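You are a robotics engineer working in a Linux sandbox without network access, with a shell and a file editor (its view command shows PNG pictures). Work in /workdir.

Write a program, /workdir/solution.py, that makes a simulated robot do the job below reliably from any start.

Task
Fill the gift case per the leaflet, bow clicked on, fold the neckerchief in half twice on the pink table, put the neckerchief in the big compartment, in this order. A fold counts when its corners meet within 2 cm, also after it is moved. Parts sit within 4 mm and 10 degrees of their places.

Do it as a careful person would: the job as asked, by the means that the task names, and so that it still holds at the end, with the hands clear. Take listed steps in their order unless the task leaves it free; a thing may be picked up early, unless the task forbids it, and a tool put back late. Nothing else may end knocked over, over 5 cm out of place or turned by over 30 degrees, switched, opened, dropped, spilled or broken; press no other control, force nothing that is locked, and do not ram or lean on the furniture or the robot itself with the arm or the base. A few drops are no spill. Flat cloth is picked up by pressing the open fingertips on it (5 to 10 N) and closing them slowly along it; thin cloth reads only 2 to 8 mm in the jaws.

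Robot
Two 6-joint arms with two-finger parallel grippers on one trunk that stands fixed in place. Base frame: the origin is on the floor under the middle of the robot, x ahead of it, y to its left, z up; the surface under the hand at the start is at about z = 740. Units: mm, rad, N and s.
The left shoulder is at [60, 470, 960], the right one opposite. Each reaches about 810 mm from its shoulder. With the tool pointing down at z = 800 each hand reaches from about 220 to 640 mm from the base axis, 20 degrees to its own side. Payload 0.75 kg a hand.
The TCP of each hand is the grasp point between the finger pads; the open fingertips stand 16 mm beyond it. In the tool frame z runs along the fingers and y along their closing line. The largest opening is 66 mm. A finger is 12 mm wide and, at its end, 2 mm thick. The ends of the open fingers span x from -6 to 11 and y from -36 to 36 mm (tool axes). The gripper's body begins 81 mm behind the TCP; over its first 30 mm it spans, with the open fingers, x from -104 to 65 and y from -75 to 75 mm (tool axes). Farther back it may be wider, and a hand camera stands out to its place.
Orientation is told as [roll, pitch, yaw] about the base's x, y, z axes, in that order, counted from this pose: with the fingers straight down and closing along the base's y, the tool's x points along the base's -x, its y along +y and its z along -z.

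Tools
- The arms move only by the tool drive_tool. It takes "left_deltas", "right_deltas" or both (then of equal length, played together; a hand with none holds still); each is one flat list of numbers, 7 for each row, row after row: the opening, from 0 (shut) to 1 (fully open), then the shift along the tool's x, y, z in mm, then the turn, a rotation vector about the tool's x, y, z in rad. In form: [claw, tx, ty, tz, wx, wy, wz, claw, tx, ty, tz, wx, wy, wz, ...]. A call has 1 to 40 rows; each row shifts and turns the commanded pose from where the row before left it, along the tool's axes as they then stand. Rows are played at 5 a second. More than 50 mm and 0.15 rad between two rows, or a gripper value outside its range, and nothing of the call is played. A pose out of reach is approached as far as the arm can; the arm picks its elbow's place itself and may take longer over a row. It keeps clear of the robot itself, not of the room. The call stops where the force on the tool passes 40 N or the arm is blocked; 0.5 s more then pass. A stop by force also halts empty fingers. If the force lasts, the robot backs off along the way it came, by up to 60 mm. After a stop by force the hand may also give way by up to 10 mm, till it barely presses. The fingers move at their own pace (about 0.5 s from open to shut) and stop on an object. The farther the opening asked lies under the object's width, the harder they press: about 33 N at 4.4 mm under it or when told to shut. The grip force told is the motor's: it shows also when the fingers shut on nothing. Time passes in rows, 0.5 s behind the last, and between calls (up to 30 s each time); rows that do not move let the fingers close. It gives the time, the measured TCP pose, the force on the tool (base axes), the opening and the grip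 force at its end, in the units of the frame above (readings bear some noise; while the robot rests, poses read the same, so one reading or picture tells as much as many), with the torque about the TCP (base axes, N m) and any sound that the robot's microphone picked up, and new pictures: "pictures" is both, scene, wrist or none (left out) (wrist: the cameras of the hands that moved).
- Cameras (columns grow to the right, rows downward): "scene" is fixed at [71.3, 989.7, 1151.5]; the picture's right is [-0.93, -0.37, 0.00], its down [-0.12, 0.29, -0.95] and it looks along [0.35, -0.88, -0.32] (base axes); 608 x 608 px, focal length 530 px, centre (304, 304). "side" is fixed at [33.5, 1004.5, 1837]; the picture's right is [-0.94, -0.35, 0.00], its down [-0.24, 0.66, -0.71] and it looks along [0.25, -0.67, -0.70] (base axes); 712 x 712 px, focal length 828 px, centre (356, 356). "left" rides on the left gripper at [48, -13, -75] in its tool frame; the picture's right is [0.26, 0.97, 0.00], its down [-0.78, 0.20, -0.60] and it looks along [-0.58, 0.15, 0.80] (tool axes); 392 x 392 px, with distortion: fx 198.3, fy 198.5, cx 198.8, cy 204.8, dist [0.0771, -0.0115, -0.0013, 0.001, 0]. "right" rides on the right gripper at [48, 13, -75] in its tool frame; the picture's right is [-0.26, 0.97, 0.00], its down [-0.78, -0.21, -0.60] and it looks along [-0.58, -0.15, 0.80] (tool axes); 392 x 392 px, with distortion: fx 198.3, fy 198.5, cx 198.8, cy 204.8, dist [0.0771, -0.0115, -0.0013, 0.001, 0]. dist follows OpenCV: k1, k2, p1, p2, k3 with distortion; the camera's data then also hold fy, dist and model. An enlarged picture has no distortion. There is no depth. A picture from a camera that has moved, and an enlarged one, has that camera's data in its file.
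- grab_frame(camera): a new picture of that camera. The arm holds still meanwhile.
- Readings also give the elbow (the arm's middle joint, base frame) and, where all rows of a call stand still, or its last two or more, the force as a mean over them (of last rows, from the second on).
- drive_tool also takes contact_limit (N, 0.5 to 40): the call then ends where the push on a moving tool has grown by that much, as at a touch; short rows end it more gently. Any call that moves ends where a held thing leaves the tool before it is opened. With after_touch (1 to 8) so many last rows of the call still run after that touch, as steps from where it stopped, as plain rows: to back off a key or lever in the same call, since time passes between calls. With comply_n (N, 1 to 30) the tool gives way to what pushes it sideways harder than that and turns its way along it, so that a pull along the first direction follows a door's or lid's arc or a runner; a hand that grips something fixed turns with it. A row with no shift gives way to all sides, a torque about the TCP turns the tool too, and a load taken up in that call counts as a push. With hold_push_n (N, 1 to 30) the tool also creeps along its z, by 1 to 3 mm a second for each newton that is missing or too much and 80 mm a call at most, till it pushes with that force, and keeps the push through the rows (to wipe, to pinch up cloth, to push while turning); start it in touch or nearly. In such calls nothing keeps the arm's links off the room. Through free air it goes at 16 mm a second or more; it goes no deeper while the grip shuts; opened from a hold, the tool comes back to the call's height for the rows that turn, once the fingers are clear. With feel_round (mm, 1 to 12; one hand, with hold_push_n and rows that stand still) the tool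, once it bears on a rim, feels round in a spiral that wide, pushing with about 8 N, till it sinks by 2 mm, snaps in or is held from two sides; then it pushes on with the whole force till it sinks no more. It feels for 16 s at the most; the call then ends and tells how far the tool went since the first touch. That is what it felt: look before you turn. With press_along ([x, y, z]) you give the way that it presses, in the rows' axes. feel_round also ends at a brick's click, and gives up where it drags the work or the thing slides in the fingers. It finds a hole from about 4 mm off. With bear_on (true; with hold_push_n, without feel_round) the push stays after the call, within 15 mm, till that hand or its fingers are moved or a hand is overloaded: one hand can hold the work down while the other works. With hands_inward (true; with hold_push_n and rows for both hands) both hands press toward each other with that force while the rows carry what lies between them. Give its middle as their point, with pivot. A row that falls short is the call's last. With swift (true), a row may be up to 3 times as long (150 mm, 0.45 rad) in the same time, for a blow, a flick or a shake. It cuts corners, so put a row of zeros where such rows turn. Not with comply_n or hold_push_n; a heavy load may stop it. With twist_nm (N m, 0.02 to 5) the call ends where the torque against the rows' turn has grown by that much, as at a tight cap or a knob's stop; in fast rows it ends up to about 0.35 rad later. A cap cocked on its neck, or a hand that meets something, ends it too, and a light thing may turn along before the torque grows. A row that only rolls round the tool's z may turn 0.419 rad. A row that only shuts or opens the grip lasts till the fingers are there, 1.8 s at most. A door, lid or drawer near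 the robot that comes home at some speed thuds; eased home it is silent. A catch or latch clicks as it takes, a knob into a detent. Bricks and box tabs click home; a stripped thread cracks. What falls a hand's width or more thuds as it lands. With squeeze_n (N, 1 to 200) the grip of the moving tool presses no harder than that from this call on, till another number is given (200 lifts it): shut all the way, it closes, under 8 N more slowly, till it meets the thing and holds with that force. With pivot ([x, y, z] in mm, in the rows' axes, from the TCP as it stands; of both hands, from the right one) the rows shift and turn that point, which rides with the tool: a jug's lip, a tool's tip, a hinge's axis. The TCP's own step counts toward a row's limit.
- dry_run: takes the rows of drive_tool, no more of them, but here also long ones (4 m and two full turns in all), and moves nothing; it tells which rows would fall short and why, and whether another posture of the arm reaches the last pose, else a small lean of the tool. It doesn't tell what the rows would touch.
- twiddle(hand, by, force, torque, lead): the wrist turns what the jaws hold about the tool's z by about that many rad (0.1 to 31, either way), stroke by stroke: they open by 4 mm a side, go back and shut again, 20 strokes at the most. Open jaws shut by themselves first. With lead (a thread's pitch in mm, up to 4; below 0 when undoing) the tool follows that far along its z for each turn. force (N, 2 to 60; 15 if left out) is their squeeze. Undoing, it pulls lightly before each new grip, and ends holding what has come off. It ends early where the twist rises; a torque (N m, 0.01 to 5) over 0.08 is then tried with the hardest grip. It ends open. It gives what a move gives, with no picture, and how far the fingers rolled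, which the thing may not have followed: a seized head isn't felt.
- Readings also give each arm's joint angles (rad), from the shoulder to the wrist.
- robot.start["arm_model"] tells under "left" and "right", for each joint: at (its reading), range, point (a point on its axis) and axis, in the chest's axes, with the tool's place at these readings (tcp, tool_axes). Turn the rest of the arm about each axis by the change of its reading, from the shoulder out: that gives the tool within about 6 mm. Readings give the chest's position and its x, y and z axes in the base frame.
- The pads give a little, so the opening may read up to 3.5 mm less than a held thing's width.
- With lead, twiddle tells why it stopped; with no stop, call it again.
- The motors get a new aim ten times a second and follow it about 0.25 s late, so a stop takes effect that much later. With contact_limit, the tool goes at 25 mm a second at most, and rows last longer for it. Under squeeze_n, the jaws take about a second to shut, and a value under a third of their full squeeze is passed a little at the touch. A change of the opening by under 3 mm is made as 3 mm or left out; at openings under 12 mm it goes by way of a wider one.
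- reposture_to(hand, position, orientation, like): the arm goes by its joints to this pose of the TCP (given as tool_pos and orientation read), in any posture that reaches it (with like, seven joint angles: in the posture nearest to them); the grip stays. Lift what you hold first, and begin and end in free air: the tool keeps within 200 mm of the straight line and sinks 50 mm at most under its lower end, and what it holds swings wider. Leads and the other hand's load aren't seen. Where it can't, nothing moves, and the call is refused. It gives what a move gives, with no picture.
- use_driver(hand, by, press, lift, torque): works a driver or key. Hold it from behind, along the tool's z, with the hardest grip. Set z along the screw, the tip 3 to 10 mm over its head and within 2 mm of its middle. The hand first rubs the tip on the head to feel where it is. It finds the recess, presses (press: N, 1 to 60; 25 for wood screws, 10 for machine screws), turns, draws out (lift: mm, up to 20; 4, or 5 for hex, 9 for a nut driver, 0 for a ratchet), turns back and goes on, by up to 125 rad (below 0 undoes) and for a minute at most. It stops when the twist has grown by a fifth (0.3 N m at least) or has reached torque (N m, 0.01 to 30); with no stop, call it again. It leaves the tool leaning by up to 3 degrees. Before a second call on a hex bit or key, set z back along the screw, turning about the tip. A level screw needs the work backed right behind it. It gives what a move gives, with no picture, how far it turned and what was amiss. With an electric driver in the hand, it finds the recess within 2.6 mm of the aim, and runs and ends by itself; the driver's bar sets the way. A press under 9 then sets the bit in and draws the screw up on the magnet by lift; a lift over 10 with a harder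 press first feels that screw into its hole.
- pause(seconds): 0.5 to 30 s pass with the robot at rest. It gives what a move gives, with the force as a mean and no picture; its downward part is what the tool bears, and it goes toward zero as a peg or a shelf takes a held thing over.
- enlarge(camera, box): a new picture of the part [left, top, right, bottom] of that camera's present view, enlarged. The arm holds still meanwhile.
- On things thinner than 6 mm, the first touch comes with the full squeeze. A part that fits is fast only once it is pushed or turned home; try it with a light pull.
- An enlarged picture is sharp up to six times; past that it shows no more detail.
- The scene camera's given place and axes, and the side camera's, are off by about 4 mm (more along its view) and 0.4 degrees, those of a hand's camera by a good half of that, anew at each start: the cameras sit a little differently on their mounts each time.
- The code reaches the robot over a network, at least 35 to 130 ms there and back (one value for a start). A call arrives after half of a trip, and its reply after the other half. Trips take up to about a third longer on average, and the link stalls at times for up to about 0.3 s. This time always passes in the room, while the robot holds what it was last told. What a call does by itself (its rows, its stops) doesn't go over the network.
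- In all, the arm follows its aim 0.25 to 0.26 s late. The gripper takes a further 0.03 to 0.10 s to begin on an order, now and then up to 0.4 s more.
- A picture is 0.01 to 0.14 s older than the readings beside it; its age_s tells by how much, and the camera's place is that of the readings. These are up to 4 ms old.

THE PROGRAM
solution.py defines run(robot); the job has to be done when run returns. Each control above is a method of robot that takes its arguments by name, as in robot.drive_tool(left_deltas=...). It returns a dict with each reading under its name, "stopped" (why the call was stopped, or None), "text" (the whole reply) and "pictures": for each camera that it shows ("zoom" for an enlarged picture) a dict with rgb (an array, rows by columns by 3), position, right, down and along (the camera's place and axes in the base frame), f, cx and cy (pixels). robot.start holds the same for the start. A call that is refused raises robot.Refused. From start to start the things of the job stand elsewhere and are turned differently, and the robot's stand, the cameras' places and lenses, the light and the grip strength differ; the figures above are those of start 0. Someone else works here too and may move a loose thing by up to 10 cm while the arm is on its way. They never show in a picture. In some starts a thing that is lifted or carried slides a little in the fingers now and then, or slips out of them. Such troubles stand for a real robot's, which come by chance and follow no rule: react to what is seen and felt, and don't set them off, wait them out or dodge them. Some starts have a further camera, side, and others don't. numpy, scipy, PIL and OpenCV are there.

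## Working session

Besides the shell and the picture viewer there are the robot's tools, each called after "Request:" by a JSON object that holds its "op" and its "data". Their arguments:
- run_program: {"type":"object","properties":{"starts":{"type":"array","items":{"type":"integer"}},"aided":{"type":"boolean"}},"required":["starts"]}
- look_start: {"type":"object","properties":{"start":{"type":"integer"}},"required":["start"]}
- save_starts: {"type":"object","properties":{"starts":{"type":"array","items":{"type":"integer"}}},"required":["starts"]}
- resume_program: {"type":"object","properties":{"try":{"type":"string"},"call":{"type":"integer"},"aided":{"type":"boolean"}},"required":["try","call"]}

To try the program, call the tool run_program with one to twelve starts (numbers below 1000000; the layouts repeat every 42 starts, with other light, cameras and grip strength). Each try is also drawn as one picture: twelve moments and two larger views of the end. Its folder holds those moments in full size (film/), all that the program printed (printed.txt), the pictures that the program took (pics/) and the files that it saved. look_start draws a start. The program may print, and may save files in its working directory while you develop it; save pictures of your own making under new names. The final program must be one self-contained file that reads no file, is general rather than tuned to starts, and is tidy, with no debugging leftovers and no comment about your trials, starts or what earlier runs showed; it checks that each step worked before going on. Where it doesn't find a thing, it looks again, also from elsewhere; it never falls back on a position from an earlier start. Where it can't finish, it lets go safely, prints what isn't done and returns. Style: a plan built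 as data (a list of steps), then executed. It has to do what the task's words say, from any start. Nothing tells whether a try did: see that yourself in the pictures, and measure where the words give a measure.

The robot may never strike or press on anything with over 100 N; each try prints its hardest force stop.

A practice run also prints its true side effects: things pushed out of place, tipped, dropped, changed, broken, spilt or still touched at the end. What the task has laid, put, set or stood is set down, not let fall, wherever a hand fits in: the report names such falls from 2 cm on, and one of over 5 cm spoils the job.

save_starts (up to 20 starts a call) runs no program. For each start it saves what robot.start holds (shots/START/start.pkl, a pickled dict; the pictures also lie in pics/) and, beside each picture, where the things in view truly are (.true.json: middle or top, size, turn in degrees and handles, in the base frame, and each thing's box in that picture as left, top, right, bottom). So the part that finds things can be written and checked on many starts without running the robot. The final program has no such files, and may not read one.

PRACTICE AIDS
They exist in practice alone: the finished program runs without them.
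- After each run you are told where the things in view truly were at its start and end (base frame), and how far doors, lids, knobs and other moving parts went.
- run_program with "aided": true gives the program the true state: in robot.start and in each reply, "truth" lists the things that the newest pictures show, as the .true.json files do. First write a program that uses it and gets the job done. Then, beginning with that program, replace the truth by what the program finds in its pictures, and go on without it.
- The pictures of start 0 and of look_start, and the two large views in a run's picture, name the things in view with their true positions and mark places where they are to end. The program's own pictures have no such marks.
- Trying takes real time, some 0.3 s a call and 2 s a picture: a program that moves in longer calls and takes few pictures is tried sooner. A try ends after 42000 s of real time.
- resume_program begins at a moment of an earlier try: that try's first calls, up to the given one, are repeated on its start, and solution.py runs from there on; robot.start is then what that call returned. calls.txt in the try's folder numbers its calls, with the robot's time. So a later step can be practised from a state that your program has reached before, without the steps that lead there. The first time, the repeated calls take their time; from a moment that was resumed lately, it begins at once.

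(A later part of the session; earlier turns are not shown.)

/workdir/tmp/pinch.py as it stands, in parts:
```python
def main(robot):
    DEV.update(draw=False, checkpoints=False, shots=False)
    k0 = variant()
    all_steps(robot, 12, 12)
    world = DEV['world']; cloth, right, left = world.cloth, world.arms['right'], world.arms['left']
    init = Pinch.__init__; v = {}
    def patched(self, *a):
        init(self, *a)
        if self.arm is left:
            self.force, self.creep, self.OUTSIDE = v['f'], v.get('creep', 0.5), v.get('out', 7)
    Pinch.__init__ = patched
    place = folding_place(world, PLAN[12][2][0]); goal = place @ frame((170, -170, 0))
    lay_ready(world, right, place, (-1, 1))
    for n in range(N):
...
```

```bash
cd /workdir && cat src/sb_cloth.py
```

```text
# ---------------------------------------------------------------------------------------------
# Sliding, pinching and carrying the cloth
# ---------------------------------------------------------------------------------------------

LEANS = np.arange(0, 0.9, 0.01)


def on_top(pose, height=0.0, opening=20.0):
    """The tool pose with its lowest fingertip at that height."""
    return raised(pose, height - apply(pose, finger_points(opening))[:, 2].min())


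def press_on(arm, pose, force, thickness, level=TABLE_Z):
    """Sets the fingertips on cloth of that thickness; the touch tells how high the hand truly is."""
    arm.settle(raised(pose, 6), 1.5)
    arm.move(raised(pose, thickness - 1.2), step=3)
    arm.push(-force * UP)
    arm.tool.feel_height(arm.tip(), (on_top(arm.pose(), level + thickness, arm.grip) - arm.pose())[2, 3])
    note("touch", arm.side, (arm.pose() - pose)[:3, 3], turn_of(inv(pose) @ arm.pose()) * 1e3, arm.force)  # DEV


def room_round(world, pose, enough):
    """How far the cloth at that pose would be from the other things."""
    edges = apply(raised(pose, 2), surface_points(world.cloth.shape, 10))
    return min([enough] + [shape.distances(apply(inv(place), edges)).min() for shape, place in world.scene(world.cloth)[2:]])


def sliding_way(world, goal):
    """The cloth's poses on its way to the goal; it first backs off from what it would be pushed against."""
    start = world.cloth.pose()
    turns = [frame((-back, 0, 0)) @ start for back in (0, 20, 40, 60)]
    turn = best_of(turns, lambda turn: min(room_round(world, pose, 4) for pose in between(goal, turn, 8)), 4)
    return [start] + line(start, turn, 6) + line(turn, goal, 6, 0.04)


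def slide(world, arm, goal, spot=(0, 0, 0)):
    """Moves the cloth over what it lies on, with the open fingertips pressed on a spot of it."""
    way, room = sliding_way(world, goal), Room(world, arm, [world.cloth], alone=True)

    def cost(hand):
        poses = [pose @ hand for pose in way[::6] + [goal]]
        effort = sum(strain(arm, pose, 30) for pose in poses)
        return effort if effort < np.inf and min(map(room.arm_gap, poses)) > 10 else np.inf

    hand = min((on_top(hand_at(spot, yaw, lean)) for yaw in spins(8) for lean in (0, 0.3, -0.3, 0.6, -0.6)), key=cost)
    if cost(hand) == np.inf:
        raise Trouble("the neckerchief is out of reach")
    make_way(world, arm)
    arm.grip = FULL_OPENING
    travel(world, arm, within_reach(arm, raised(way[0] @ hand, 50)))
    press_on(arm, way[0] @ hand, 2, 0.7, goal[2, 3])
    arm.push(-2 * UP, [pose @ hand for pose in way[1:]])
    arm.move(within_reach(arm, raised(arm.pose(), 60)), step=12)
    world.cloth.put(None, goal, on_table(6, 0.08))


def smooth(world, arm, spot, tilt=0.013):
    """One fingertip holds the cloth down at the spot; the other, a little higher, strokes it out along the spot's x."""
    hand, openings = frame(turn=(0, -tilt, 0)) @ hand_at((0, 0, 0), -QUARTER), np.linspace(7, 64, 15)
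    path = [spot @ frame((opening / 2, 0, tilt * opening / 2)) @ hand for opening in openings]
    make_way(world, arm)
    arm.grip = openings[0]
    travel(world, arm, raised(path[0], 40))
    press_on(arm, path[0], 3, 2, spot[2, 3])
    arm.push(-3 * UP, path, openings)
    arm.move(raised(arm.pose(), 60))


def lay_ready(world, arm, goal, point, will_do=lambda: True):
    """Slides the cloth till a point of it, given in half lengths and widths, lies at the goal."""
    cloth = world.cloth
    for _ in range(5):
        look_at_cloth(world, arm)
        offset = frame(cloth.shape.high * (*point, 0))
        miss = inv(goal) @ cloth.pose() @ offset
        note("STAGE", miss[:2, 3], np.degrees(turn_of(miss)[2]))  # DEV
        if norm(miss[:2, 3]) < 10 and abs(turn_of(miss)[2]) < 0.08 and will_do():
            return
        slide(world, arm, goal @ inv(offset) @ yawed(-0.12 * turn_of(miss)[2]))  # it turns less than the hand
    raise Trouble("the neckerchief does not come to lie right")


def lean_into_reach(arm, pose):
    """The pose, leaned about its fingertips towards or away from the shoulder as little as it takes."""
    tip = apply(pose, FINGERTIP)
    axis = unit(np.cross(tip - SHOULDERS[arm.side], UP))
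    leans = sorted(np.r_[LEANS, -LEANS[1:25]], key=abs)
    return best_of((frame(tip, axis * lean) @ frame(-tip) @ pose for lean in leans), arm.leeway, 0.07)


def carry(goals, step=10.0, learn=0.0):
    """Takes the hands to their goals together, the fingertips in straight lines."""
    for _ in range(3):
        count, paths = max(len(line(arm.pose(), goal, step)) for arm, goal in goals.items()), {}
        for arm, goal in goals.items():
            tips = between(arm.pose() @ frame(FINGERTIP), goal @ frame(FINGERTIP), count)
            paths[arm] = [arm.tool.readings_at(lean_into_reach(arm, tip @ frame(-FINGERTIP))) for tip in tips]
        try:
            return drive(paths, {}, learn)
        except Slipped:
            note("CARRY STOP", [arm.tool.opening for arm in goals])  # DEV
            continue
    raise Trouble("the cloth keeps slipping")


class Pinch:
    """A hold on an edge of the cloth, at a frame whose x points inwards.  The hand is given in that frame."""
    OUTSIDE = 7

    def __init__(self, arm, edge, hand, opening, layers, creep=0.5):
        self.arm, self.edge, self.hand, self.opening, self.layers, self.creep = arm, edge, hand, opening, layers, creep
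        self.force = 12 + 14 * norm(hand[:2, 2]) * (layers == 1)  # leaning fingers ride over one layer more easily

    def spot(self, opening=0.0):
        """Where the middle between the fingers is while they close."""
        return self.edge @ frame((self.opening / 2 - self.OUTSIDE + self.creep * (self.opening - opening) / 2, 0, 0))

    def stroke(self, opening):
        """The hand tilts as it closes, so that the outer finger stays on the table and sweeps up all layers."""
        width = max(opening, 8)
        tilt = min((1 + 0.5 * self.layers - 0.7 * width / self.opening) / width, 0.17)
        return on_top(self.spot(width) @ frame(turn=(0, -tilt, 0)) @ self.hand, TABLE_Z + 0.2, width)

    def above(self, height):
        return raised(self.spot(self.opening) @ self.hand, height)


def holding(arm):
    return not arm.grip and arm.tool.opening > (0.5 if arm.squeeze > 1 else 1.3)


def gather(pinches):
    """Closes the fingers slowly along the table.  The robot may stop when the cloth slides past them: they go on."""
    for _ in range(4):
        opening = max(pinch.arm.tool.opening for pinch in pinches)
        openings, paths = np.r_[np.linspace(opening, 0, int(opening / 3) + 2)[1:], 0], {}
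        for pinch in pinches:
            paths[pinch.arm] = [pinch.arm.bent(pinch.arm.tool.readings_at(pinch.stroke(gap)), -pinch.force * UP)
                                for gap in openings]
        with contextlib.suppress(Slipped):
            drive(paths, dict.fromkeys(paths, openings * (openings > 9)), squeeze_n=200)
            note("SHUT", [(arm.tool.opening, arm.squeeze) for arm in paths])  # DEV
            return play(dict.fromkeys(paths, [[0] * 7] * 4), squeeze_n=15)
    raise Trouble("the cloth keeps slipping")


def pick_up(pinches):
    """Pinches the cloth and lifts it a little.

    Of two layers the crease is taken first: that raises the loose edges, so that the other hand gets both.
    """
    carry({pinch.arm: pinch.above(25) for pinch in pinches}, 15)
    for pinch in pinches:
        press_on(pinch.arm, pinch.stroke(pinch.opening), 12, 0.2)
    checkpoint(DEV["world"], "press%d" % pinches[0].layers, pinches)  # DEV
    for group in [[pinch] for pinch in pinches[::-1]] if pinches[0].layers == 2 else [pinches]:
        gather(group)
        carry({pinch.arm: pinch.spot() @ frame((0, -3 * pinch.arm.sign, 28)) @ pinch.hand for pinch in group}, 5)
        held(DEV["world"], "UP" + group[0].arm.side[0], pinches[0].edge, [pinches[0].arm])  # DEV
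        if not all(holding(pinch.arm) for pinch in group):
            release([pinch.arm for pinch in pinches], group[0].opening)
            raise Trouble("the fingers get no hold of the neckerchief")
    for pinch in pinches:
        if not pinch.arm.in_step:
            pinch.arm.resync()
    note("TEST", [pinch.arm.side[0] for pinch in pinches], [(pinch.arm.tool.opening, pinch.arm.squeeze) for pinch in pinches])  # DEV


def release(arms, opening):
    """Lets the pleats go without spreading them, and draws the fingers off along their length."""
    for arm in arms:
        arm.grip = opening
    play({arm: [[opening / FULL_OPENING] + [0] * 6] * 2 for arm in arms})
    for length, step in ((25, 3), (85, 15)):
        carry({arm: arm.pose() @ frame((0, 0, -length)) for arm in arms}, step)


def put_cloth_down(world):
    """Lowers the hands that are shut on the cloth as far as there is room, and lets it go."""
    rooms = {arm: Room(world, arm, [world.cloth], alone=True) for arm in world.arms.values()
             if not arm.grip and not arm.held}

    def has_room(arm, drop):
        pose = lean_into_reach(arm, raised(arm.pose(), -drop))
        return min(rooms[arm].gap(apply(pose, FINGER_POINTS)), rooms[arm].arm_gap(pose)) > 5

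    if any(holding(arm) and arm.tool.opening < 8 for arm in rooms):
        drop = next(drop for drop in itertools.count(0, 5) if not all(has_room(arm, drop + 5) for arm in rooms))
        carry({arm: raised(arm.pose(), -drop) for arm in rooms})
        release(rooms, 16)
```

```bash
cd /workdir && cat src/sc_folding.py
```

```text
# ---------------------------------------------------------------------------------------------
# Folding the cloth and putting it away
# ---------------------------------------------------------------------------------------------

class Fold:
    """Both hands take the near edge, so far in from its ends, and lay it on the far edge.

    They land off that by (x, y), since the pleats between the fingers unroll when they are let go.
    A hem of two layers stays curled: its open end is tipped forward as it lands, and then smoothed out.
    """

    def __init__(self, layers, opening, insets, landing):
        self.layers, self.opening, self.insets, self.landing, self.curls = layers, opening, insets, landing, layers > 1


def edge_hand(arm, lean):
    """In the cloth's frame: the hand that closes along x, with its camera on the left, leaning to its own side."""
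    return on_top(hand_at((0, 0, 0), -QUARTER, arm.sign * lean))


def first_in_reach(pinches, others=()):
    """The first of the pinches that is in reach and keeps clear of the hands at the others."""
    hands = [apply(other.above(0), ARM_POINTS[5]) for other in others]
    for pinch in pinches:
        if pinch.arm.leeway(pinch.above(30)) > 0.1 and pinch.arm.leeway(pinch.stroke(0)) > -0.07 and all(
                ARM_SHAPES[5].distances(apply(inv(pinch.above(height)), points)).min() > 14
                for points in hands for height in (0, 25)):
            return pinch
    raise Trouble("the neckerchief is out of reach")


def edge_pinches(fold, corners):
    """The least leaning pinches at the two corners, the right one first."""
    pinches = {}
    for arm in sorted(corners, key=lambda arm: arm.sign):
        edge = corners[arm] @ frame((0, -arm.sign * fold.insets[arm.side], 0))
        options = (Pinch(arm, edge, edge_hand(arm, lean), fold.opening, fold.layers) for lean in LEANS)
        pinches[arm] = first_in_reach(options, pinches.values())
    return pinches


def near_corners(world, pose):
    return {arm: pose @ frame(world.cloth.shape.high * (-1, arm.sign, 0)) for arm in world.arms.values()}


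def take_near_edge(world, fold):
    """Each hand measures its corner of the near edge from close by and pinches it."""
    corners = near_corners(world, world.cloth.pose())
    for arm, pinch in edge_pinches(fold, corners).items():
        arm.grip = fold.opening
        travel(world, arm, lean_into_reach(arm, frame((0, 30 * min(arm.sign, 0), 0)) @ pinch.above(50)))
        corners[arm] = find_corner(world, arm, corners[arm], (-1, arm.sign))
        near(world, "CORNER " + arm.side, corners[arm])  # DEV
    pinches = edge_pinches(fold, corners)
    pick_up(list(pinches.values()))
    held(world, "HELD", world.cloth.pose(), pinches)  # DEV
    return pinches


class Hem:
    """The edge that both hands hold.  Its way is told from the place where it is to land."""

    def __init__(self, world, fold, pinches):
        right, left = (pinch.spot() for pinch in pinches.values())
        self.world, self.fold = world, fold
        self.place, self.half = between(left, right, 2)[0], norm((left - right)[:3, 3]) / 2
        self.hands = {arm: pinch.hand for arm, pinch in pinches.items()}
        self.reach, self.tipped = self.half + fold.insets["right"], False

    def pose(self, arm, x, y, z):
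        """The hand at its end of the hem, turned a little if it has to keep clear of the case."""
        room = Room(self.world, arm, [self.world.cloth], alone=True)
        spot = self.place @ frame((x, y + arm.sign * (self.half + 1), z))
        hand = on_top(frame(turn=(0, 0.7 * (self.tipped and arm.side == "right"), 0)) @ self.hands[arm])
        poses = [spot @ yawed(turn) @ hand for turn in (0, 0.08, -0.08, 0.16, -0.16, 0.3, -0.3)]
        return best_of(poses, lambda pose: room.arm_gap(lean_into_reach(arm, pose)), 15)

    def go(self, x, y, z, step=10.0, learn=0.0):
        carry({arm: self.pose(arm, x, y, z) for arm in self.hands}, step, learn)
        if z > 30 and not all(map(holding, self.hands)):
            raise Trouble("the neckerchief has slipped out")

    def far_corners(self, behind):
        return [find_corner(self.world, arm, self.place @ frame((0, arm.sign * self.reach, 0)), (1, arm.sign), behind)
                for arm in self.hands]

    def aim(self, behind):
        """Follows the far corners, which creep along while the cloth is lifted."""
        right, left = self.far_corners(behind)
        turn = np.clip(heading((inv(right) @ left)[:, 3]) - QUARTER, -0.2, 0.2)
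        self.place = right @ yawed(turn) @ frame((0, self.reach, 0))
        near(self.world, "SEEN left", left), near(self.world, "SEEN right", right)  # DEV

    def land(self):
        """From high up, lays the lower half out and the upper on it; tells whether the far edge has stayed put."""
        x, y = self.fold.landing
        for behind, height in ((60, 174), (90, 168)):
            self.aim(behind)
            self.go(-177, 0, height)
        self.go(x - 101, 0, 135)
        self.go(x - 51, y, 100, 8, 0.7)
        self.aim(25)
        self.tipped = self.fold.curls
        self.go(x - 16, y, 54, 8, 0.7)
        self.go(x - 2, y, 24, 6, 0.7)
        checkpoint(self.world, "over%d" % self.fold.layers, self)  # DEV
        self.go(x, y, 2.5 + 1.2 * self.fold.layers)
        hem_result(self.world, "LAND", self)  # DEV
        self.tipped = False
        ahead = [(inv(self.place) @ corner)[0, 3] for corner in self.far_corners(45)]
        note("COVER%d" % self.fold.layers, ints(ahead), true(self.world) is not None and ints(apply(inv(self.place), DEV["corners"])[:, 0]))  # DEV
        return max(ahead) < 14


def lay_over(world, hem):
    """Lifts the hem high, so that the far edge creeps into reach, and lays it on that edge."""
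    aside = np.clip(apply(inv(hem.place), world.case.pose()[:3, 3] + (20, -166, 0))[1] - hem.half, -40, 40)
    for height in (50, 120, 210):
        hem.go(0, aside * (height > 50), height)
    hem.place = hem.place @ frame((130, aside, 0))
    for tries_left in (2, 1, 0):
        if hem.land() or not tries_left:
            break
        note("RETRY landing")  # DEV
        for x, height in ((-40, 54), (-130, 150), (-130, 210)):
            hem.go(x, 0, height)
    release(hem.hands, 7)
    hem_result(world, "REL", hem)  # DEV
    world.cloth.layers *= 2
    world.cloth.put(None, hem.place @ frame((-80, 0, 0), (0, 0, 0 if hem.fold.curls else QUARTER)), np.zeros(6))
    if hem.fold.curls:
        smooth(world, world.arms["right"], hem.place @ frame((*hem.fold.landing, 0)) @ frame((-23, -hem.half - 7, 0)))
        hem_result(world, "END", hem)  # DEV


def beside_case(world, x, y, gap):
    """A place on the table, moved sideways as far as the gap to the case's middle and the table's edge demand."""
    return x, np.clip(y, *(world.case.pose()[1, 3] - gap - (185, 0))), TABLE_Z


def room_behind(world, fold, pose):
    """How much nearer to the robot's stand the hands could come when they pinch the cloth at that pose."""
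    hands = []
    for arm, pinch in edge_pinches(fold, near_corners(world, pose)).items():
        hand = pinch.stroke(pinch.opening)
        hands += [hand, link_frames(arm.side, arm.tool.readings_at(hand))[-1]]
    return min(STAND.distances(apply(hand, ARM_POINTS[5])).min() for hand in hands) - 12


def folding_place(world, fold):
    """Where the near left corner is to lie: turned to the left arm and well out, as far as the leaflet allows."""
    def room(corner):
        pose = corner @ frame(world.cloth.shape.high * (1, -1, 0))
        behind = room_behind(world, fold, pose)
        return behind > 5, min(room_round(world, frame((-20, 0, 0)) @ pose, 32) - 20, behind)

    return max((frame(beside_case(world, 286 - 2.5 * k, -145, 211), (0, 0, max(0.22 - 0.02 * k, 0.03))) for k in range(16)),
               key=room)


def fold_cloth(world, fold):
    cloth, arm = world.cloth, world.arms["right"]
    if cloth.layers == fold.layers:
        note("PLACE", folding_place(world, fold)[:2, 3])  # DEV
        lay_ready(world, arm, folding_place(world, fold), (-1, 1), lambda: room_behind(world, fold, cloth.pose()) > 0)
        lay_over(world, Hem(world, fold, take_near_edge(world, fold)))
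    look_at_cloth(world, arm)
    checkpoint(world, "fold%d" % fold.layers)  # DEV


def swing_round(world):
    """Draws the far end of the strip round, so that it can be turned without meeting the case."""
    slide(world, world.arms["right"], frame(beside_case(world, world.cloth.pose()[0, 3] + 35, -270, 336)), (120, -15, 0))


def compartment(world):
    """The frame at the middle of the big compartment's floor whose x points to the folding place."""
    return world.case.pose() @ frame((28, 0, FLOOR), (0, 0, -QUARTER))


def stow_cloth(world):
    """Takes the packet by its last crease and draws it over the wall, so low that it stays flat."""
    cloth, middle, right = world.cloth, compartment(world), world.arms["right"]
    arm = right if distance(right, middle) < 692 else world.arms["left"]
    lay_ready(world, right, middle @ frame((157, 0, -FLOOR)), (-1, 0))
    result(world, "FLAT", cloth.pose())  # DEV
    checkpoint(world, "ready")  # DEV
    crease = cloth.pose() @ frame((-cloth.shape.high[0], 0, 0))
    pinch = first_in_reach(Pinch(arm, crease, on_top(hand_at((0, 0, 0), QUARTER, lean)), 34, 3, 0.7) for lean in LEANS)
    make_way(world, arm)
    arm.grip = pinch.opening
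    travel(world, arm, lean_into_reach(arm, pinch.above(60)))
    pick_up([pinch])
    carry({arm: middle @ frame((135, 0, 56)) @ pinch.hand}, 8)
    if not holding(arm):
        raise Trouble("it has slipped out")
    for x, z in ((75, 52), (20, 39), (max(-42, distance(arm, middle) - 716), 10)):
        carry({arm: middle @ on_top(hand_at((x, 0, 0), QUARTER), z)}, 8)
        note("GAP", filled(world, arm))  # DEV
    release([arm], 16)
    cloth.put(None, middle, np.zeros(6))
    result(world, "INCASE", middle)  # DEV


def centre_cloth(world):
    """Sees to it that the packet lies on the compartment's floor, clear of the walls."""
    middle = compartment(world)
    arm = min(world.arms.values(), key=lambda arm: distance(arm, middle))
    points = apply(inv(middle), silhouette(world, list(views_of_cloth(world, arm)), middle[2, 3])[0]) * (1, 1, 0)
    inside = points[abs(points).max(1) < 90]
    if len(inside) < 1500:
        raise Trouble("it does not lie in the compartment")
    miss = (points.min(0) + points.max(0)) / 2
    note("INSIDE", points.min(0), points.max(0), len(inside))  # DEV
    if norm(miss) > 24 or len(inside) < 3200:
        world.cloth.put(None, middle @ frame(miss), np.zeros(6))
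        slide(world, arm, middle, inside.mean(0) - miss)
        result(world, "SLID", middle)  # DEV
        raise Trouble("it lay against a wall")
```

```bash
cd /workdir && sed -i "s/init = Pinch.__init__; v = {}/init = Pinch.__init__; v = dict(f=12)/" tmp/pinch.py && sh tools/b.sh < tmp/pinch.py && cat src/sz_plan.py && cat src/sa_sight.py
```

```text
# ---------------------------------------------------------------------------------------------
# The plan
# ---------------------------------------------------------------------------------------------

def in_case(x, y, height, yaw=0.0):
    return frame((x, y, FLOOR + height), (0, 0, yaw))


CELL_X = -108.25
INTO_SLOTS = [(0, 0, 34), (0, 0, 21)]
ALONG_DIVIDER = [(-3, 0, 41), (-3, 0, 35), (1.4, 0, 33.5), (1.4, 0, 26), (0, 0, 21)]
INTO_CELL = [(0, 0, 42), (0, 0, 10)]
INTO_CLIP = [(0, 0, 16), (0, 0, 5)]
ONTO_PIN = [(0, 0, 11), (0, 0, 2)]
PLAN = [
    ("look round", survey, ()),
    ("draw the case near", draw_case_near, ()),
    ("long divider", fit_part, (LONG, Place(in_case(-79, 0, 19, QUARTER), INTO_SLOTS, (1.5, 2.5)))),
    *[("short divider", fit_part, (SHORT, Place(in_case(CELL_X, y, 19), ALONG_DIVIDER, (0, 1.3))))
      for y in (50, 0, -50)],
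    ("incense box", fit_part, (INCENSE, Place(in_case(CELL_X, -75.5, 39), INTO_CELL))),
    ("soap box", fit_part, (SOAP, Place(in_case(CELL_X, 75.5, 39), INTO_CELL))),
    ("amber oil bottle", fit_part, (AMBER, Place(in_case(CELL_X, -25, 45), INTO_CELL))),
    ("rose water bottle", fit_part, (ROSE, Place(in_case(CELL_X, 25, 45), INTO_CELL))),
    ("greeting card", fit_part, (GREETING, Place(in_case(PIN_X, CLIP_Y, 53, QUARTER), INTO_CLIP, (1.5, 0)))),
    ("bow", fit_part, (RIBBON, Place(in_case(PIN_X, 0, 42), ONTO_PIN, (1.5, 1.5), clicks=True))),
    ("first fold", fold_cloth, (Fold(1, 34, {"left": 23, "right": 17}, (-9, -4)),)),
    ("swing the neckerchief round", swing_round, ()),
    ("second fold", fold_cloth, (Fold(2, 38, {"left": 21, "right": 26}, (-28, -8)),)),
    ("neckerchief into the big compartment", stow_cloth, ()),
    ("neckerchief clear of the walls", centre_cloth, ()),
]
TRIES = 6


def carry_out(world, name, action, arguments):
    """Repeats a step till its own checks pass; tells whether they did."""
    for _ in range(TRIES):
        try:
            let_go(world)
            action(world, *arguments)
            return True
        except (Trouble, world.robot.Refused) as trouble:
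            print(f"{name}: {trouble}")
            note("TROUBLE", trouble)  # DEV
    return False


def clear_hands(world):
    for arm in world.arms.values():
        park(world, arm)


def run(robot):
    world = World(robot)
    undone = list(itertools.dropwhile(lambda step: carry_out(world, *step), PLAN))
    carry_out(world, "take the hands clear", clear_hands, ())
    print("Not done: " + ", ".join(name for name, _, _ in undone) if undone else "All done.")


# ---------------------------------------------------------------------------------------------
# Seeing the cloth.  In its frame the next crease runs along y and an open edge lies at -y.
# ---------------------------------------------------------------------------------------------

def closed(mask, size=11):
    disc = cv2.getStructuringElement(cv2.MORPH_ELLIPSE, (size, size))
    return cv2.morphologyEx(np.uint8(mask), cv2.MORPH_CLOSE, disc) > 0


def silhouette(world, views, level):
    """The points at that level which all views take for cloth, and those of them on its rim."""
    steps, centre = np.arange(-320, 321, 2.0), world.cloth.pose()[:3, 3]
    grid = np.stack(np.meshgrid(centre[0] + steps, centre[1] + steps, [level + 2]), -1)[:, :, 0]
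    seen = free = np.zeros(grid.shape[:2], bool)
    for view in views:
        at = np.float32(view.project(grid))
        depth = np.minimum(cast(view, view.arms + world.scene(world.cloth)[1:], view.grid(130))[0], 1e4)
        depth = sample(cv2.erode(np.float32(depth.reshape(130, 130)), np.ones((3, 3))), at / view.size * 130 - 0.5)
        hidden = ~view.shows(at, 2) | (depth < 0.95 * norm(grid - view.pose[:3, 3], axis=2))
        red, blue, _ = np.moveaxis(sample(view.tints, at), -1, 0)
        purple = (blue > 0.17) & (abs(red - 0.4) < 0.24) & ~hidden
        seen, free = seen | closed(purple), free | ~closed(purple | hidden)
    _, labels, stats, _ = cv2.connectedComponentsWithStats(cv2.morphologyEx(np.uint8(seen & ~free), cv2.MORPH_OPEN, None))
    mask = closed((labels > 0) & (stats[labels, cv2.CC_STAT_AREA] > 250), 61)
    draw_silhouette(views, grid, mask, free)  # DEV
    return grid[mask], grid[mask > cv2.erode(np.uint8(mask), None)]


def edge_of(rim, axis, sign, span):
    """The line through the rim's points on one side, within a span along it: (slope, offset)."""
    rim = rim[(rim[:, 1 - axis] > span[0]) & (rim[:, 1 - axis] < span[1]) & (sign * rim[:, axis] > 0)]
    if len(rim) < 6:
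        raise Trouble("an edge of the neckerchief is hidden")
    along, out = rim[:, 1 - axis], rim[:, axis]
    edge = 0, np.median(out)
    for scale in (12, 6, 4, 4):
        edge = np.polyfit(along, out, 1, w=1 / (1 + ((out - np.polyval(edge, along)) / scale) ** 2))
    return edge


def outline_cloth(world, views):
    """Fits a rectangle to the folded cloth, by its open edge and the corners at that."""
    cloth, (area, rim) = world.cloth, silhouette(world, views, TABLE_Z)
    if len(area) < 1500:
        raise Trouble("the neckerchief is not to be seen")
    centre, size, angle = cv2.minAreaRect(np.float32(area[:, :2]))
    poses = [frame((*centre, TABLE_Z), (0, 0, np.radians(angle) + k * QUARTER)) for k in range(4)
             if size[k % 2] > 0.65 * size[1 - k % 2]]
    pose = max(poses, key=lambda option: option[:3, 0] @ cloth.pose()[:3, 0])
    x, y, _ = apply(inv(pose), area).max(0)
    pose = pose @ yawed(np.clip(edge_of(apply(inv(pose), rim), 1, -1, (22 - x, x - 22))[0], -0.2, 0.2))
    own = apply(inv(pose), rim)
    span, spot = ((14 - y, 0.3 * y), 25 - y) if cloth.layers == 2 else ((-30, 45), 0)
    xs = [np.polyval(edge_of(own, 0, sign, span), spot) for sign in (-1, 1)]
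    ys = [edge_of(own, 1, sign, (-45, 45))[1] for sign in (-1, 1)]
    cloth.put(None, pose @ frame((np.mean(xs), np.mean(ys), 0)), np.zeros(6))
    cloth.shape = sheet(np.ptp(xs), np.ptp(ys))
    note("OUTLINE", cloth.pose()[:2, 3], np.degrees(heading(cloth.pose()[:, 0])), 2 * cloth.shape.high[:2], np.array(size))  # DEV
    shares = np.ptp([xs, ys], axis=1) / (680 / cloth.layers, 170)
    if shares.min() < 0.65 or shares.max() > 1.15:
        raise Trouble("the neckerchief does not lie folded in half")


def find_spread_cloth(world, arm):
    """Measures the cloth while it still lies spread out; its x is taken to point away from the robot."""
    cloth, arm.grip = world.cloth, FULL_OPENING
    make_way(world, arm)
    if cloth in world.things:
        travel(world, arm, within_reach(arm, hand_at(cloth.pose()[:3, 3] + (-40, 0, 190), 0)))
    views = world.pictures(arm, around(cloth, 30))
    if cloth not in world.things or not world.track(cloth, views, on_table(2, 0.01)):
        views = look_round(world, arm) + [world.picture(name) for name in world.fixed_cameras]
        candidates = TableMap(views, world.scene(cloth)[2:]).find(CLOTH, ["purple"], np.eye(4), spins(15, QUARTER))
        if not world.identify(cloth, views, candidates, on_table(8, 0.08)):
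            raise Trouble("the neckerchief is not to be seen")
    if len(silhouette(world, views, TABLE_Z - 1)[0]) < 0.62 * 170 ** 2:
        raise Trouble("the neckerchief does not lie spread out")
    cloth.put(None, max((cloth.pose() @ yawed(angle) for angle in spins(4)), key=lambda pose: pose[0, 0]), on_table(2, 0.01))


def views_of_cloth(world, arm):
    """Pictures of the folded cloth from above both of its sides."""
    make_way(world, arm)
    arm.grip = FULL_OPENING
    lookouts = [[world.cloth.pose() @ hand_at((0, way * y, 200), way * QUARTER, -0.25) for y in (-40, 80)]
                for way in (1, -1)]
    for pose in min(lookouts, key=lambda poses: sum(strain(arm, pose, 0) for pose in poses)):
        travel(world, arm, within_reach(arm, pose))
        yield world.picture(arm.side)


def look_at_cloth(world, arm):
    if world.cloth.layers == 1:
        find_spread_cloth(world, arm)
    else:
        outline_cloth(world, list(views_of_cloth(world, arm)))


def find_corner(world, arm, guess, way, behind=45):
    """The frame guess, shifted to the cloth's corner that points the given way (signs of x and y)."""
    own = apply(inv(guess), silhouette(world, [world.picture(arm.side)], TABLE_Z - 1)[0])[:, :2] * way
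    own = own[((own > (-behind, -120)) & (own < 60)).all(1)]
    if len(own) < 40:
        raise Trouble("a corner of the neckerchief is not to be seen")
    own = own[norm(own - own[own.sum(1).argmax()], axis=1) < 28]
    return guess @ frame((*(np.percentile(own, 98, axis=0) + 1) * way, 0))
```

Request:
{"op": "run_program", "data": {"starts": [97,110,1,2,6,7], "aided": true}}

```text
start 97: the program ran to its end; ended at 800 s after 388 calls; force stops 0; side effects: none; picture: runs/133_start97/film.png
truly, at the start (base frame, mm): long divider middle [415.0, 402.0, 765.0], turned 0.0 degrees; short divider middle [285.0, 533.0, 765.0], turned -90.0 degrees; short divider middle [285.0, 497.0, 765.0], turned -90.0 degrees; short divider middle [285.0, 461.0, 765.0], turned -90.0 degrees; greeting card middle [285.0, 569.0, 767.0], turned 0.0 degrees; soap box middle [598.0, 546.0, 779.0], turned -62.0 degrees; rose water bottle middle [697.0, 503.0, 785.0], turned 34.0 degrees; amber oil bottle middle [260.0, 632.0, 785.0], turned 33.0 degrees; incense box middle [504.0, 476.0, 779.0], turned -95.0 degrees; red bow middle [374.0, 537.0, 752.0], turned -26.0 degrees; neckerchief middle [421.0, -114.0, 740.0], its own corners [[224.0, 24.0, 740.0], [283.0, -311.0, 740.0], [618.0, -252.0, 740.0], [559.0, 83.0, 740.0]], 100% lying open; pink table top [580.0, 130.0, 740.0], turned -90.0 degrees; big compartment top [447.0, 245.0, 746.0], turned -90.0 degrees; gift case middle [415.0, 245.0, 765.0], turned -90.0 degrees
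truly, at the end (base frame, mm): long divider middle [415.0, 402.0, 765.0], turned 0.0 degrees; short divider middle [285.0, 533.0, 765.0], turned -90.0 degrees; short divider middle [285.0, 497.0, 765.0], turned -90.0 degrees; short divider middle [285.0, 461.0, 765.0], turned -90.0 degrees; greeting card middle [285.0, 569.0, 767.0], turned 0.0 degrees; soap box middle [598.0, 546.0, 779.0], turned -62.0 degrees; rose water bottle middle [697.0, 503.0, 785.0], turned 34.0 degrees; amber oil bottle middle [260.0, 632.0, 785.0], turned 33.0 degrees; incense box middle [504.0, 476.0, 779.0], turned -95.0 degrees; red bow middle [374.0, 537.0, 752.0], turned -26.0 degrees; neckerchief middle [563.0, -296.0, 748.0], its own corners [[565.0, -480.0, 747.0], [673.0, -202.0, 753.0], [443.0, -136.0, 740.0], [498.0, -314.0, 740.0]], 47% lying open; pink table top [580.0, 130.0, 740.0], turned -90.0 degrees; big compartment top [447.0, 245.0, 746.0], turned -90.0 degrees; card clip middle [370.0, -910.0, 765.0], turned -90.0 degrees; gift case middle [415.0, 245.0, 765.0], turned -90.0 degrees

start 110: the program ran to its end; ended at 827 s after 441 calls; force stops 0; side effects: none; picture: runs/133_start110/film.png
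truly, at the start (base frame, mm): long divider middle [415.0, 202.0, 765.0], turned 0.0 degrees; short divider middle [285.0, 333.0, 765.0], turned -90.0 degrees; short divider middle [285.0, 297.0, 765.0], turned -90.0 degrees; short divider middle [285.0, 261.0, 765.0], turned -90.0 degrees; greeting card middle [285.0, 369.0, 767.0], turned 0.0 degrees; soap box middle [487.0, 357.0, 779.0], turned -92.0 degrees; rose water bottle middle [421.0, 292.0, 785.0], turned -76.0 degrees; amber oil bottle middle [359.0, 388.0, 785.0], turned -124.0 degrees; incense box middle [532.0, 261.0, 779.0], turned 137.0 degrees; red bow middle [610.0, 222.0, 752.0], turned 19.0 degrees; neckerchief middle [417.0, -299.0, 740.0], its own corners [[243.0, -133.0, 740.0], [251.0, -473.0, 740.0], [591.0, -465.0, 740.0], [583.0, -125.0, 740.0]], 100% lying open; pink table top [580.0, -70.0, 740.0], turned -90.0 degrees; big compartment top [447.0, 45.0, 746.0], turned -90.0 degrees; gift case middle [415.0, 45.0, 765.0], turned -90.0 degrees
truly, at the end (base frame, mm): long divider middle [415.0, 202.0, 765.0], turned 0.0 degrees; short divider middle [285.0, 333.0, 765.0], turned -90.0 degrees; short divider middle [285.0, 297.0, 765.0], turned -90.0 degrees; short divider middle [285.0, 261.0, 765.0], turned -90.0 degrees; greeting card middle [285.0, 369.0, 767.0], turned 0.0 degrees; soap box middle [487.0, 357.0, 779.0], turned -92.0 degrees; rose water bottle middle [421.0, 292.0, 785.0], turned -76.0 degrees; amber oil bottle middle [359.0, 388.0, 785.0], turned -124.0 degrees; incense box middle [532.0, 261.0, 779.0], turned 137.0 degrees; red bow middle [610.0, 222.0, 752.0], turned 19.0 degrees; neckerchief middle [510.0, -296.0, 743.0], its own corners [[384.0, -409.0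, 740.0], [686.0, -360.0, 748.0], [606.0, -95.0, 740.0], [350.0, -228.0, 748.0]], 67% lying open; pink table top [580.0, -70.0, 740.0], turned -90.0 degrees; big compartment top [428.0, 63.0, 746.0], turned -90.0 degrees

start 1: the program ran to its end; ended at 880 s after 451 calls; force stops 0; side effects: none; picture: runs/133_start1/film.png
truly, at the start (base frame, mm): long divider middle [415.0, 202.0, 765.0], turned 0.0 degrees; short divider middle [285.0, 333.0, 765.0], turned -90.0 degrees; short divider middle [285.0, 297.0, 765.0], turned -90.0 degrees; short divider middle [285.0, 261.0, 765.0], turned -90.0 degrees; greeting card middle [285.0, 369.0, 767.0], turned 0.0 degrees; soap box middle [642.0, 387.0, 779.0], turned -51.0 degrees; rose water bottle middle [327.0, 462.0, 785.0], turned -22.0 degrees; amber oil bottle middle [364.0, 338.0, 785.0], turned 147.0 degrees; incense box middle [543.0, 365.0, 779.0], turned -153.0 degrees; red bow middle [650.0, 154.0, 752.0], turned 178.0 degrees; neckerchief middle [415.0, -256.0, 740.0], its own corners [[257.0, -75.0, 740.0], [234.0, -414.0, 740.0], [573.0, -437.0, 740.0], [596.0, -98.0, 740.0]], 100% lying open; pink table top [580.0, -70.0, 740.0], turned -90.0 degrees; big compartment top [447.0, 45.0, 746.0], turned -90.0 degrees; gift case middle [415.0, 45.0, 765.0], turned -90.0 degrees
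truly, at the end (base frame, mm): long divider middle [415.0, 202.0, 765.0], turned 0.0 degrees; short divider middle [285.0, 333.0, 765.0], turned -90.0 degrees; short divider middle [285.0, 297.0, 765.0], turned -90.0 degrees; short divider middle [285.0, 261.0, 765.0], turned -90.0 degrees; greeting card middle [285.0, 369.0, 767.0], turned 0.0 degrees; soap box middle [642.0, 387.0, 779.0], turned -51.0 degrees; rose water bottle middle [327.0, 462.0, 785.0], turned -22.0 degrees; amber oil bottle middle [364.0, 338.0, 785.0], turned 147.0 degrees; incense box middle [543.0, 365.0, 779.0], turned -153.0 degrees; red bow middle [650.0, 154.0, 752.0], turned 178.0 degrees; neckerchief middle [539.0, -340.0, 745.0], its own corners [[369.0, -428.0, 740.0], [647.0, -395.0, 747.0], [687.0, -201.0, 740.0], [466.0, -311.0, 740.0]], 46% lying open; pink table top [580.0, -70.0, 740.0], turned -90.0 degrees; big compartment top [428.0, 66.0, 746.0], turned -90.0 degrees

start 2: the program ran to its end; ended at 923 s after 486 calls; force stops 0; side effects: none; picture: runs/133_start2/film.png
truly, at the start (base frame, mm): long divider middle [415.0, 202.0, 765.0], turned 0.0 degrees; short divider middle [285.0, 333.0, 765.0], turned -90.0 degrees; short divider middle [285.0, 297.0, 765.0], turned -90.0 degrees; short divider middle [285.0, 261.0, 765.0], turned -90.0 degrees; greeting card middle [285.0, 369.0, 767.0], turned 0.0 degrees; soap box middle [607.0, 222.0, 779.0], turned -27.0 degrees; rose water bottle middle [262.0, 216.0, 785.0], turned -51.0 degrees; amber oil bottle middle [616.0, 100.0, 785.0], turned -101.0 degrees; incense box middle [536.0, 399.0, 779.0], turned -3.0 degrees; red bow middle [424.0, 315.0, 752.0], turned 129.0 degrees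; neckerchief middle [470.0, -294.0, 740.0], its own corners [[274.0, -155.0, 740.0], [331.0, -490.0, 740.0], [666.0, -433.0, 740.0], [609.0, -98.0, 740.0]], 100% lying open; pink table top [580.0, -70.0, 740.0], turned -90.0 degrees; big compartment top [447.0, 45.0, 746.0], turned -90.0 degrees; gift case middle [415.0, 45.0, 765.0], turned -90.0 degrees
truly, at the end (base frame, mm): long divider middle [415.0, 202.0, 765.0], turned 0.0 degrees; short divider middle [285.0, 333.0, 765.0], turned -90.0 degrees; short divider middle [285.0, 297.0, 765.0], turned -90.0 degrees; short divider middle [285.0, 261.0, 765.0], turned -90.0 degrees; greeting card middle [285.0, 369.0, 767.0], turned 0.0 degrees; soap box middle [607.0, 222.0, 779.0], turned -27.0 degrees; rose water bottle middle [262.0, 216.0, 785.0], turned -51.0 degrees; amber oil bottle middle [616.0, 100.0, 785.0], turned -101.0 degrees; incense box middle [536.0, 399.0, 779.0], turned -3.0 degrees; red bow middle [424.0, 315.0, 752.0], turned 129.0 degrees; neckerchief middle [546.0, -252.0, 743.0], its own corners [[676.0, -379.0, 745.0], [632.0, -105.0, 747.0], [419.0, -93.0, 740.0], [404.0, -366.0, 747.0]], 64% lying open; big compartment top [427.0, 65.0, 746.0], turned -90.0 degrees

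start 6: the program ran to its end; ended at 905 s after 463 calls; force stops 0; side effects: none; picture: runs/133_start6/film.png
truly, at the start (base frame, mm): long divider middle [415.0, 202.0, 765.0], turned 0.0 degrees; short divider middle [285.0, 333.0, 765.0], turned -90.0 degrees; short divider middle [285.0, 297.0, 765.0], turned -90.0 degrees; short divider middle [285.0, 261.0, 765.0], turned -90.0 degrees; greeting card middle [285.0, 369.0, 767.0], turned 0.0 degrees; soap box middle [480.0, 416.0, 779.0], turned 10.0 degrees; rose water bottle middle [722.0, 339.0, 785.0], turned 175.0 degrees; amber oil bottle middle [609.0, 175.0, 785.0], turned -69.0 degrees; incense box middle [618.0, 265.0, 779.0], turned 105.0 degrees; red bow middle [475.0, 271.0, 752.0], turned -138.0 degrees; neckerchief middle [437.0, -290.0, 740.0], its own corners [[325.0, -77.0, 740.0], [224.0, -402.0, 740.0], [549.0, -503.0, 740.0], [650.0, -178.0, 740.0]], 100% lying open; pink table top [580.0, -70.0, 740.0], turned -90.0 degrees; big compartment top [447.0, 45.0, 746.0], turned -90.0 degrees; gift case middle [415.0, 45.0, 765.0], turned -90.0 degrees
truly, at the end (base frame, mm): long divider middle [415.0, 202.0, 765.0], turned 0.0 degrees; short divider middle [285.0, 333.0, 765.0], turned -90.0 degrees; short divider middle [285.0, 297.0, 765.0], turned -90.0 degrees; short divider middle [285.0, 261.0, 765.0], turned -90.0 degrees; greeting card middle [285.0, 369.0, 767.0], turned 0.0 degrees; soap box middle [480.0, 416.0, 779.0], turned 10.0 degrees; rose water bottle middle [722.0, 339.0, 785.0], turned 175.0 degrees; amber oil bottle middle [609.0, 175.0, 785.0], turned -69.0 degrees; incense box middle [618.0, 265.0, 779.0], turned 105.0 degrees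; red bow middle [475.0, 271.0, 752.0], turned -138.0 degrees; neckerchief middle [548.0, -295.0, 746.0], its own corners [[620.0, -431.0, 765.0], [657.0, -157.0, 747.0], [368.0, -203.0, 764.0], [468.0, -402.0, 742.0]], 55% lying open; pink table top [580.0, -70.0, 740.0], turned -90.0 degrees; big compartment top [427.0, 66.0, 746.0], turned -90.0 degrees

start 7: the program ran to its end; ended at 761 s after 431 calls; force stops 0; side effects: none; picture: runs/133_start7/film.png
truly, at the start (base frame, mm): long divider middle [415.0, 202.0, 765.0], turned 0.0 degrees; short divider middle [285.0, 333.0, 765.0], turned -90.0 degrees; short divider middle [285.0, 297.0, 765.0], turned -90.0 degrees; short divider middle [285.0, 261.0, 765.0], turned -90.0 degrees; greeting card middle [285.0, 369.0, 767.0], turned 0.0 degrees; soap box middle [471.0, 279.0, 779.0], turned 174.0 degrees; rose water bottle middle [379.0, 380.0, 785.0], turned -135.0 degrees; amber oil bottle middle [669.0, 220.0, 785.0], turned -114.0 degrees; incense box middle [470.0, 474.0, 779.0], turned -65.0 degrees; red bow middle [510.0, 358.0, 752.0], turned -21.0 degrees; neckerchief middle [431.0, -298.0, 740.0], its own corners [[276.0, -114.0, 740.0], [247.0, -453.0, 740.0], [586.0, -482.0, 740.0], [615.0, -143.0, 740.0]], 100% lying open; pink table top [580.0, -70.0, 740.0], turned -90.0 degrees; big compartment top [447.0, 45.0, 746.0], turned -90.0 degrees; gift case middle [415.0, 45.0, 765.0], turned -90.0 degrees
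truly, at the end (base frame, mm): long divider middle [415.0, 202.0, 765.0], turned 0.0 degrees; short divider middle [285.0, 333.0, 765.0], turned -90.0 degrees; short divider middle [285.0, 297.0, 765.0], turned -90.0 degrees; short divider middle [285.0, 261.0, 765.0], turned -90.0 degrees; greeting card middle [285.0, 369.0, 767.0], turned 0.0 degrees; soap box middle [471.0, 279.0, 779.0], turned 174.0 degrees; rose water bottle middle [379.0, 380.0, 785.0], turned -135.0 degrees; amber oil bottle middle [669.0, 220.0, 785.0], turned -114.0 degrees; incense box middle [470.0, 474.0, 779.0], turned -65.0 degrees; red bow middle [510.0, 358.0, 752.0], turned -21.0 degrees; neckerchief middle [541.0, -277.0, 745.0], its own corners [[630.0, -107.0, 754.0], [362.0, -227.0, 744.0], [413.0, -437.0, 746.0], [666.0, -393.0, 746.0]], 67% lying open; pink table top [580.0, -70.0, 740.0], turned -90.0 degrees; big compartment top [427.0, 65.0, 746.0], turned -90.0 degrees
```

```bash
cd /workdir; for d in runs/133_*; do echo $d; grep -E "TRIAL|TURN|TROUBLE" $d/out.txt | cut -c1-170; done
```

```text
runs/133_start1
146 TRIAL 0 {'f':18,'i':23} [0,0] 0 1.80 1.80 1.80 [-4,15,0]
169 TURN [744,747,740,740] 7
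247 TRIAL 1 {'f':15,'i':29} [0,4] 21 MISS the neckerchief is out of reach
274 TURN [740,745,747,740] 24
325 TRIAL 2 {'f':15,'i':22,'op':39} [0,0] 25 MISS a corner of the neckerchief is not to be seen
328 TURN [740,740,744,747] 25
405 TRIAL 3 {'f':15,'i':22,'creep':0.9} [7,0] 23 MISS a corner of the neckerchief is not to be seen
412 TURN [747,740,740,742] 23
499 TRIAL 4 {'f':12,'i':21} [2,6] 25 MISS a corner of the neckerchief is not to be seen
516 TURN [742,746,740,740] 24
579 TRIAL 5 {'f':18,'i':23} [1,6] 29 MISS a corner of the neckerchief is not to be seen
582 TURN [741,747,740,740] 27
677 TRIAL 6 {'f':15,'i':29} [0,1] 26 MISS a corner of the neckerchief is not to be seen
755 TRIAL 7 {'f':15,'i':22,'op':39} [0,1] 25 MISS a corner of the neckerchief is not to be seen
820 TRIAL 8 {'f':15,'i':22,'creep':0.9} [0,0] 21 MISS a corner of the neckerchief is not to be seen
880 TRIAL 9 {'f':12,'i':21} [0,0] 21 MISS a corner of the neckerchief is not to be seen
runs/133_start110
151 TRIAL 0 {'f':15,'i':22,'creep':0.9} [0,0] 0 1.60 1.60 1.60 [1,16,7]
174 TURN [749,748,740,740] 9
261 TRIAL 1 {'f':12,'i':21} [0,9] 9 1.40 1.40 1.40 [-2,13,9]
284 TURN [747,740,748,740] 16
337 TRIAL 2 {'f':18,'i':23} [0,7] 16 MISS a corner of the neckerchief is not to be seen
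340 TURN [740,747,740,748] 16
429 TRIAL 3 {'f':15,'i':29} [8,0] 37 MISS a corner of the neckerchief is not to be seen
493 TRIAL 4 {'f':15,'i':22,'op':39} [8,0] 21 MISS a corner of the neckerchief is not to be seen
510 TURN [748,740,745,740] 21
561 TRIAL 5 {'f':15,'i':22,'creep':0.9} [0,8] 21 MISS a corner of the neckerchief is not to be seen
564 TURN [740,748,740,745] 21
616 TURN [745,740,748,740] 30
669 TRIAL 6 {'f':12,'i':21} [10,6] 38 MISS a corner of the neckerchief is not to be seen
722 TRIAL 7 {'f':18,'i':23} [8,0] 33 MISS a corner of the neckerchief is not to be seen
775 TRIAL 8 {'f':15,'i':29} [7,0] 33 MISS a corner of the neckerchief is not to be seen
827 TRIAL 9 {'f':15,'i':22,'op':39} [8,0] 33 MISS a corner of the neckerchief is not to be seen
runs/133_start2
146 TRIAL 0 {'f':12,'i':21} [0,0] 0 1.80 1.80 1.80 [-1,16,-1]
170 TURN [746,747,740,740] 17
262 TRIAL 1 {'f':18,'i':23} [0,6] 17 1.30 1.30 1.80 [-1,13,5]
286 TURN [747,743,747,740] 17
337 TRIAL 2 {'f':15,'i':29} [0,7] 17 MISS a corner of the neckerchief is not to be seen
341 TURN [740,747,743,747] 17
390 TURN [747,740,747,743] 17
442 TRIAL 3 {'f':15,'i':22,'op':39} [10,7] 18 MISS a corner of the neckerchief is not to be seen
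445 TURN [748,747,740,747] 17
497 TURN [747,748,747,740] 21
548 TRIAL 4 {'f':15,'i':22,'creep':0.9} [0,7] 25 MISS a corner of the neckerchief is not to be seen
551 TURN [740,747,744,747] 24
601 TURN [747,740,747,747] 23
653 TRIAL 5 {'f':12,'i':21} [4,7] 24 MISS a corner of the neckerchief is not to be seen
708 TRIAL 6 {'f':18,'i':23} [4,7] 19 MISS a corner of the neckerchief is not to be seen
754 TRIAL 7 {'f':15,'i':29} [3,7] 21 MISS a corner of the neckerchief is not to be seen
757 TURN [743,747,744,747] 21
827 TRIAL 8 {'f':15,'i':22,'op':39} [7,8] 21 MISS a corner of the neckerchief is not to be seen
830 TURN [747,748,747,740] 21
923 TRIAL 9 {'f':15,'i':22,'creep':0.9} [0,7] 27 MISS a corner of the neckerchief is not to be seen
runs/133_start6
158 TRIAL 0 {'f':12,'i':21} [0,0] 0 1.20 1.20 1.70 [-1,12,9]
180 TURN [745,747,740,740] 17
282 TRIAL 1 {'f':18,'i':23} [0,5] 17 1.70 1.70 1.20 [-1,18,4]
306 TURN [744,740,747,740] 17
380 TRIAL 2 {'f':15,'i':29} [0,4] 25 MISS a corner of the neckerchief is not to be seen
384 TURN [740,744,763,747] 26
436 TURN [747,740,744,764] 26
491 TRIAL 3 {'f':15,'i':22,'op':39} [25,7] 46 MISS a corner of the neckerchief is not to be seen
550 TRIAL 4 {'f':15,'i':22,'creep':0.9} [2,7] 37 MISS a corner of the neckerchief is not to be seen
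595 TRIAL 5 {'f':12,'i':21} [1,7] 37 MISS a corner of the neckerchief is not to be seen
598 TURN [741,747,740,744] 37
684 TRIAL 6 {'f':18,'i':23} [2,4] 35 MISS a corner of the neckerchief is not to be seen
688 TURN [742,745,747,745] 35
779 TRIAL 7 {'f':15,'i':29} [9,3] 40 MISS a corner of the neckerchief is not to be seen
843 TRIAL 8 {'f':15,'i':22,'op':39} [25,3] 42 MISS a corner of the neckerchief is not to be seen
905 TRIAL 9 {'f':15,'i':22,'creep':0.9} [24,2] 42 MISS a corner of the neckerchief is not to be seen
runs/133_start7
145 TRIAL 0 {'f':15,'i':29} [0,0] 0 1.40 1.40 1.60 [2,13,6]
167 TURN [755,744,740,740] 16
273 TRIAL 1 {'f':15,'i':22,'op':39} [0,15] 20 1.30 1.30 1.80 [-2,12,4]
296 TURN [749,754,744,740] 22
348 TRIAL 2 {'f':15,'i':22,'creep':0.9} [0,9] 29 MISS a corner of the neckerchief is not to be seen
351 TURN [740,749,754,744] 29
434 TRIAL 3 {'f':12,'i':21} [4,0] 32 MISS a corner of the neckerchief is not to be seen
491 TRIAL 4 {'f':18,'i':23} [4,6] 25 MISS a corner of the neckerchief is not to be seen
546 TRIAL 5 {'f':15,'i':29} [4,5] 25 MISS a corner of the neckerchief is not to be seen
602 TRIAL 6 {'f':15,'i':22,'op':39} [4,5] 25 MISS a corner of the neckerchief is not to be seen
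655 TRIAL 7 {'f':15,'i':22,'creep':0.9} [4,6] 25 MISS a corner of the neckerchief is not to be seen
707 TRIAL 8 {'f':12,'i':21} [4,6] 25 MISS a corner of the neckerchief is not to be seen
761 TRIAL 9 {'f':18,'i':23} [4,6] 25 MISS a corner of the neckerchief is not to be seen
runs/133_start97
140 TRIAL 0 {'f':15,'i':22,'op':39} [0,0] 0 1.60 1.60 1.60 [-1,12,7]
164 TURN [752,753,740,740] 16
217 TRIAL 1 {'f':15,'i':22,'creep':0.9} [12,13] 36 MISS a corner of the neckerchief is not to be seen
221 TURN [752,753,740,740] 36
276 TRIAL 2 {'f':12,'i':21} [0,12] 36 MISS a corner of the neckerchief is not to be seen
280 TURN [740,752,753,740] 36
336 TRIAL 3 {'f':18,'i':23} [0,0] 33 MISS a corner of the neckerchief is not to be seen
340 TURN [740,740,742,753] 33
389 TURN [753,740,740,741] 32
441 TRIAL 4 {'f':15,'i':29} [1,13] 36 MISS a corner of the neckerchief is not to be seen
445 TURN [742,753,740,740] 35
530 TRIAL 5 {'f':15,'i':22,'op':39} [0,3] 37 MISS a corner of the neckerchief is not to be seen
573 TRIAL 6 {'f':15,'i':22,'creep':0.9} [0,3] 37 MISS a corner of the neckerchief is not to be seen
576 TURN [740,743,753,740] 37
662 TRIAL 7 {'f':12,'i':21} [0,13] 47 MISS a corner of the neckerchief is not to be seen
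730 TRIAL 8 {'f':18,'i':23} [0,0] 46 MISS a corner of the neckerchief is not to be seen
799 TRIAL 9 {'f':15,'i':29} [0,0] 46 MISS a corner of the neckerchief is not to be seen
```

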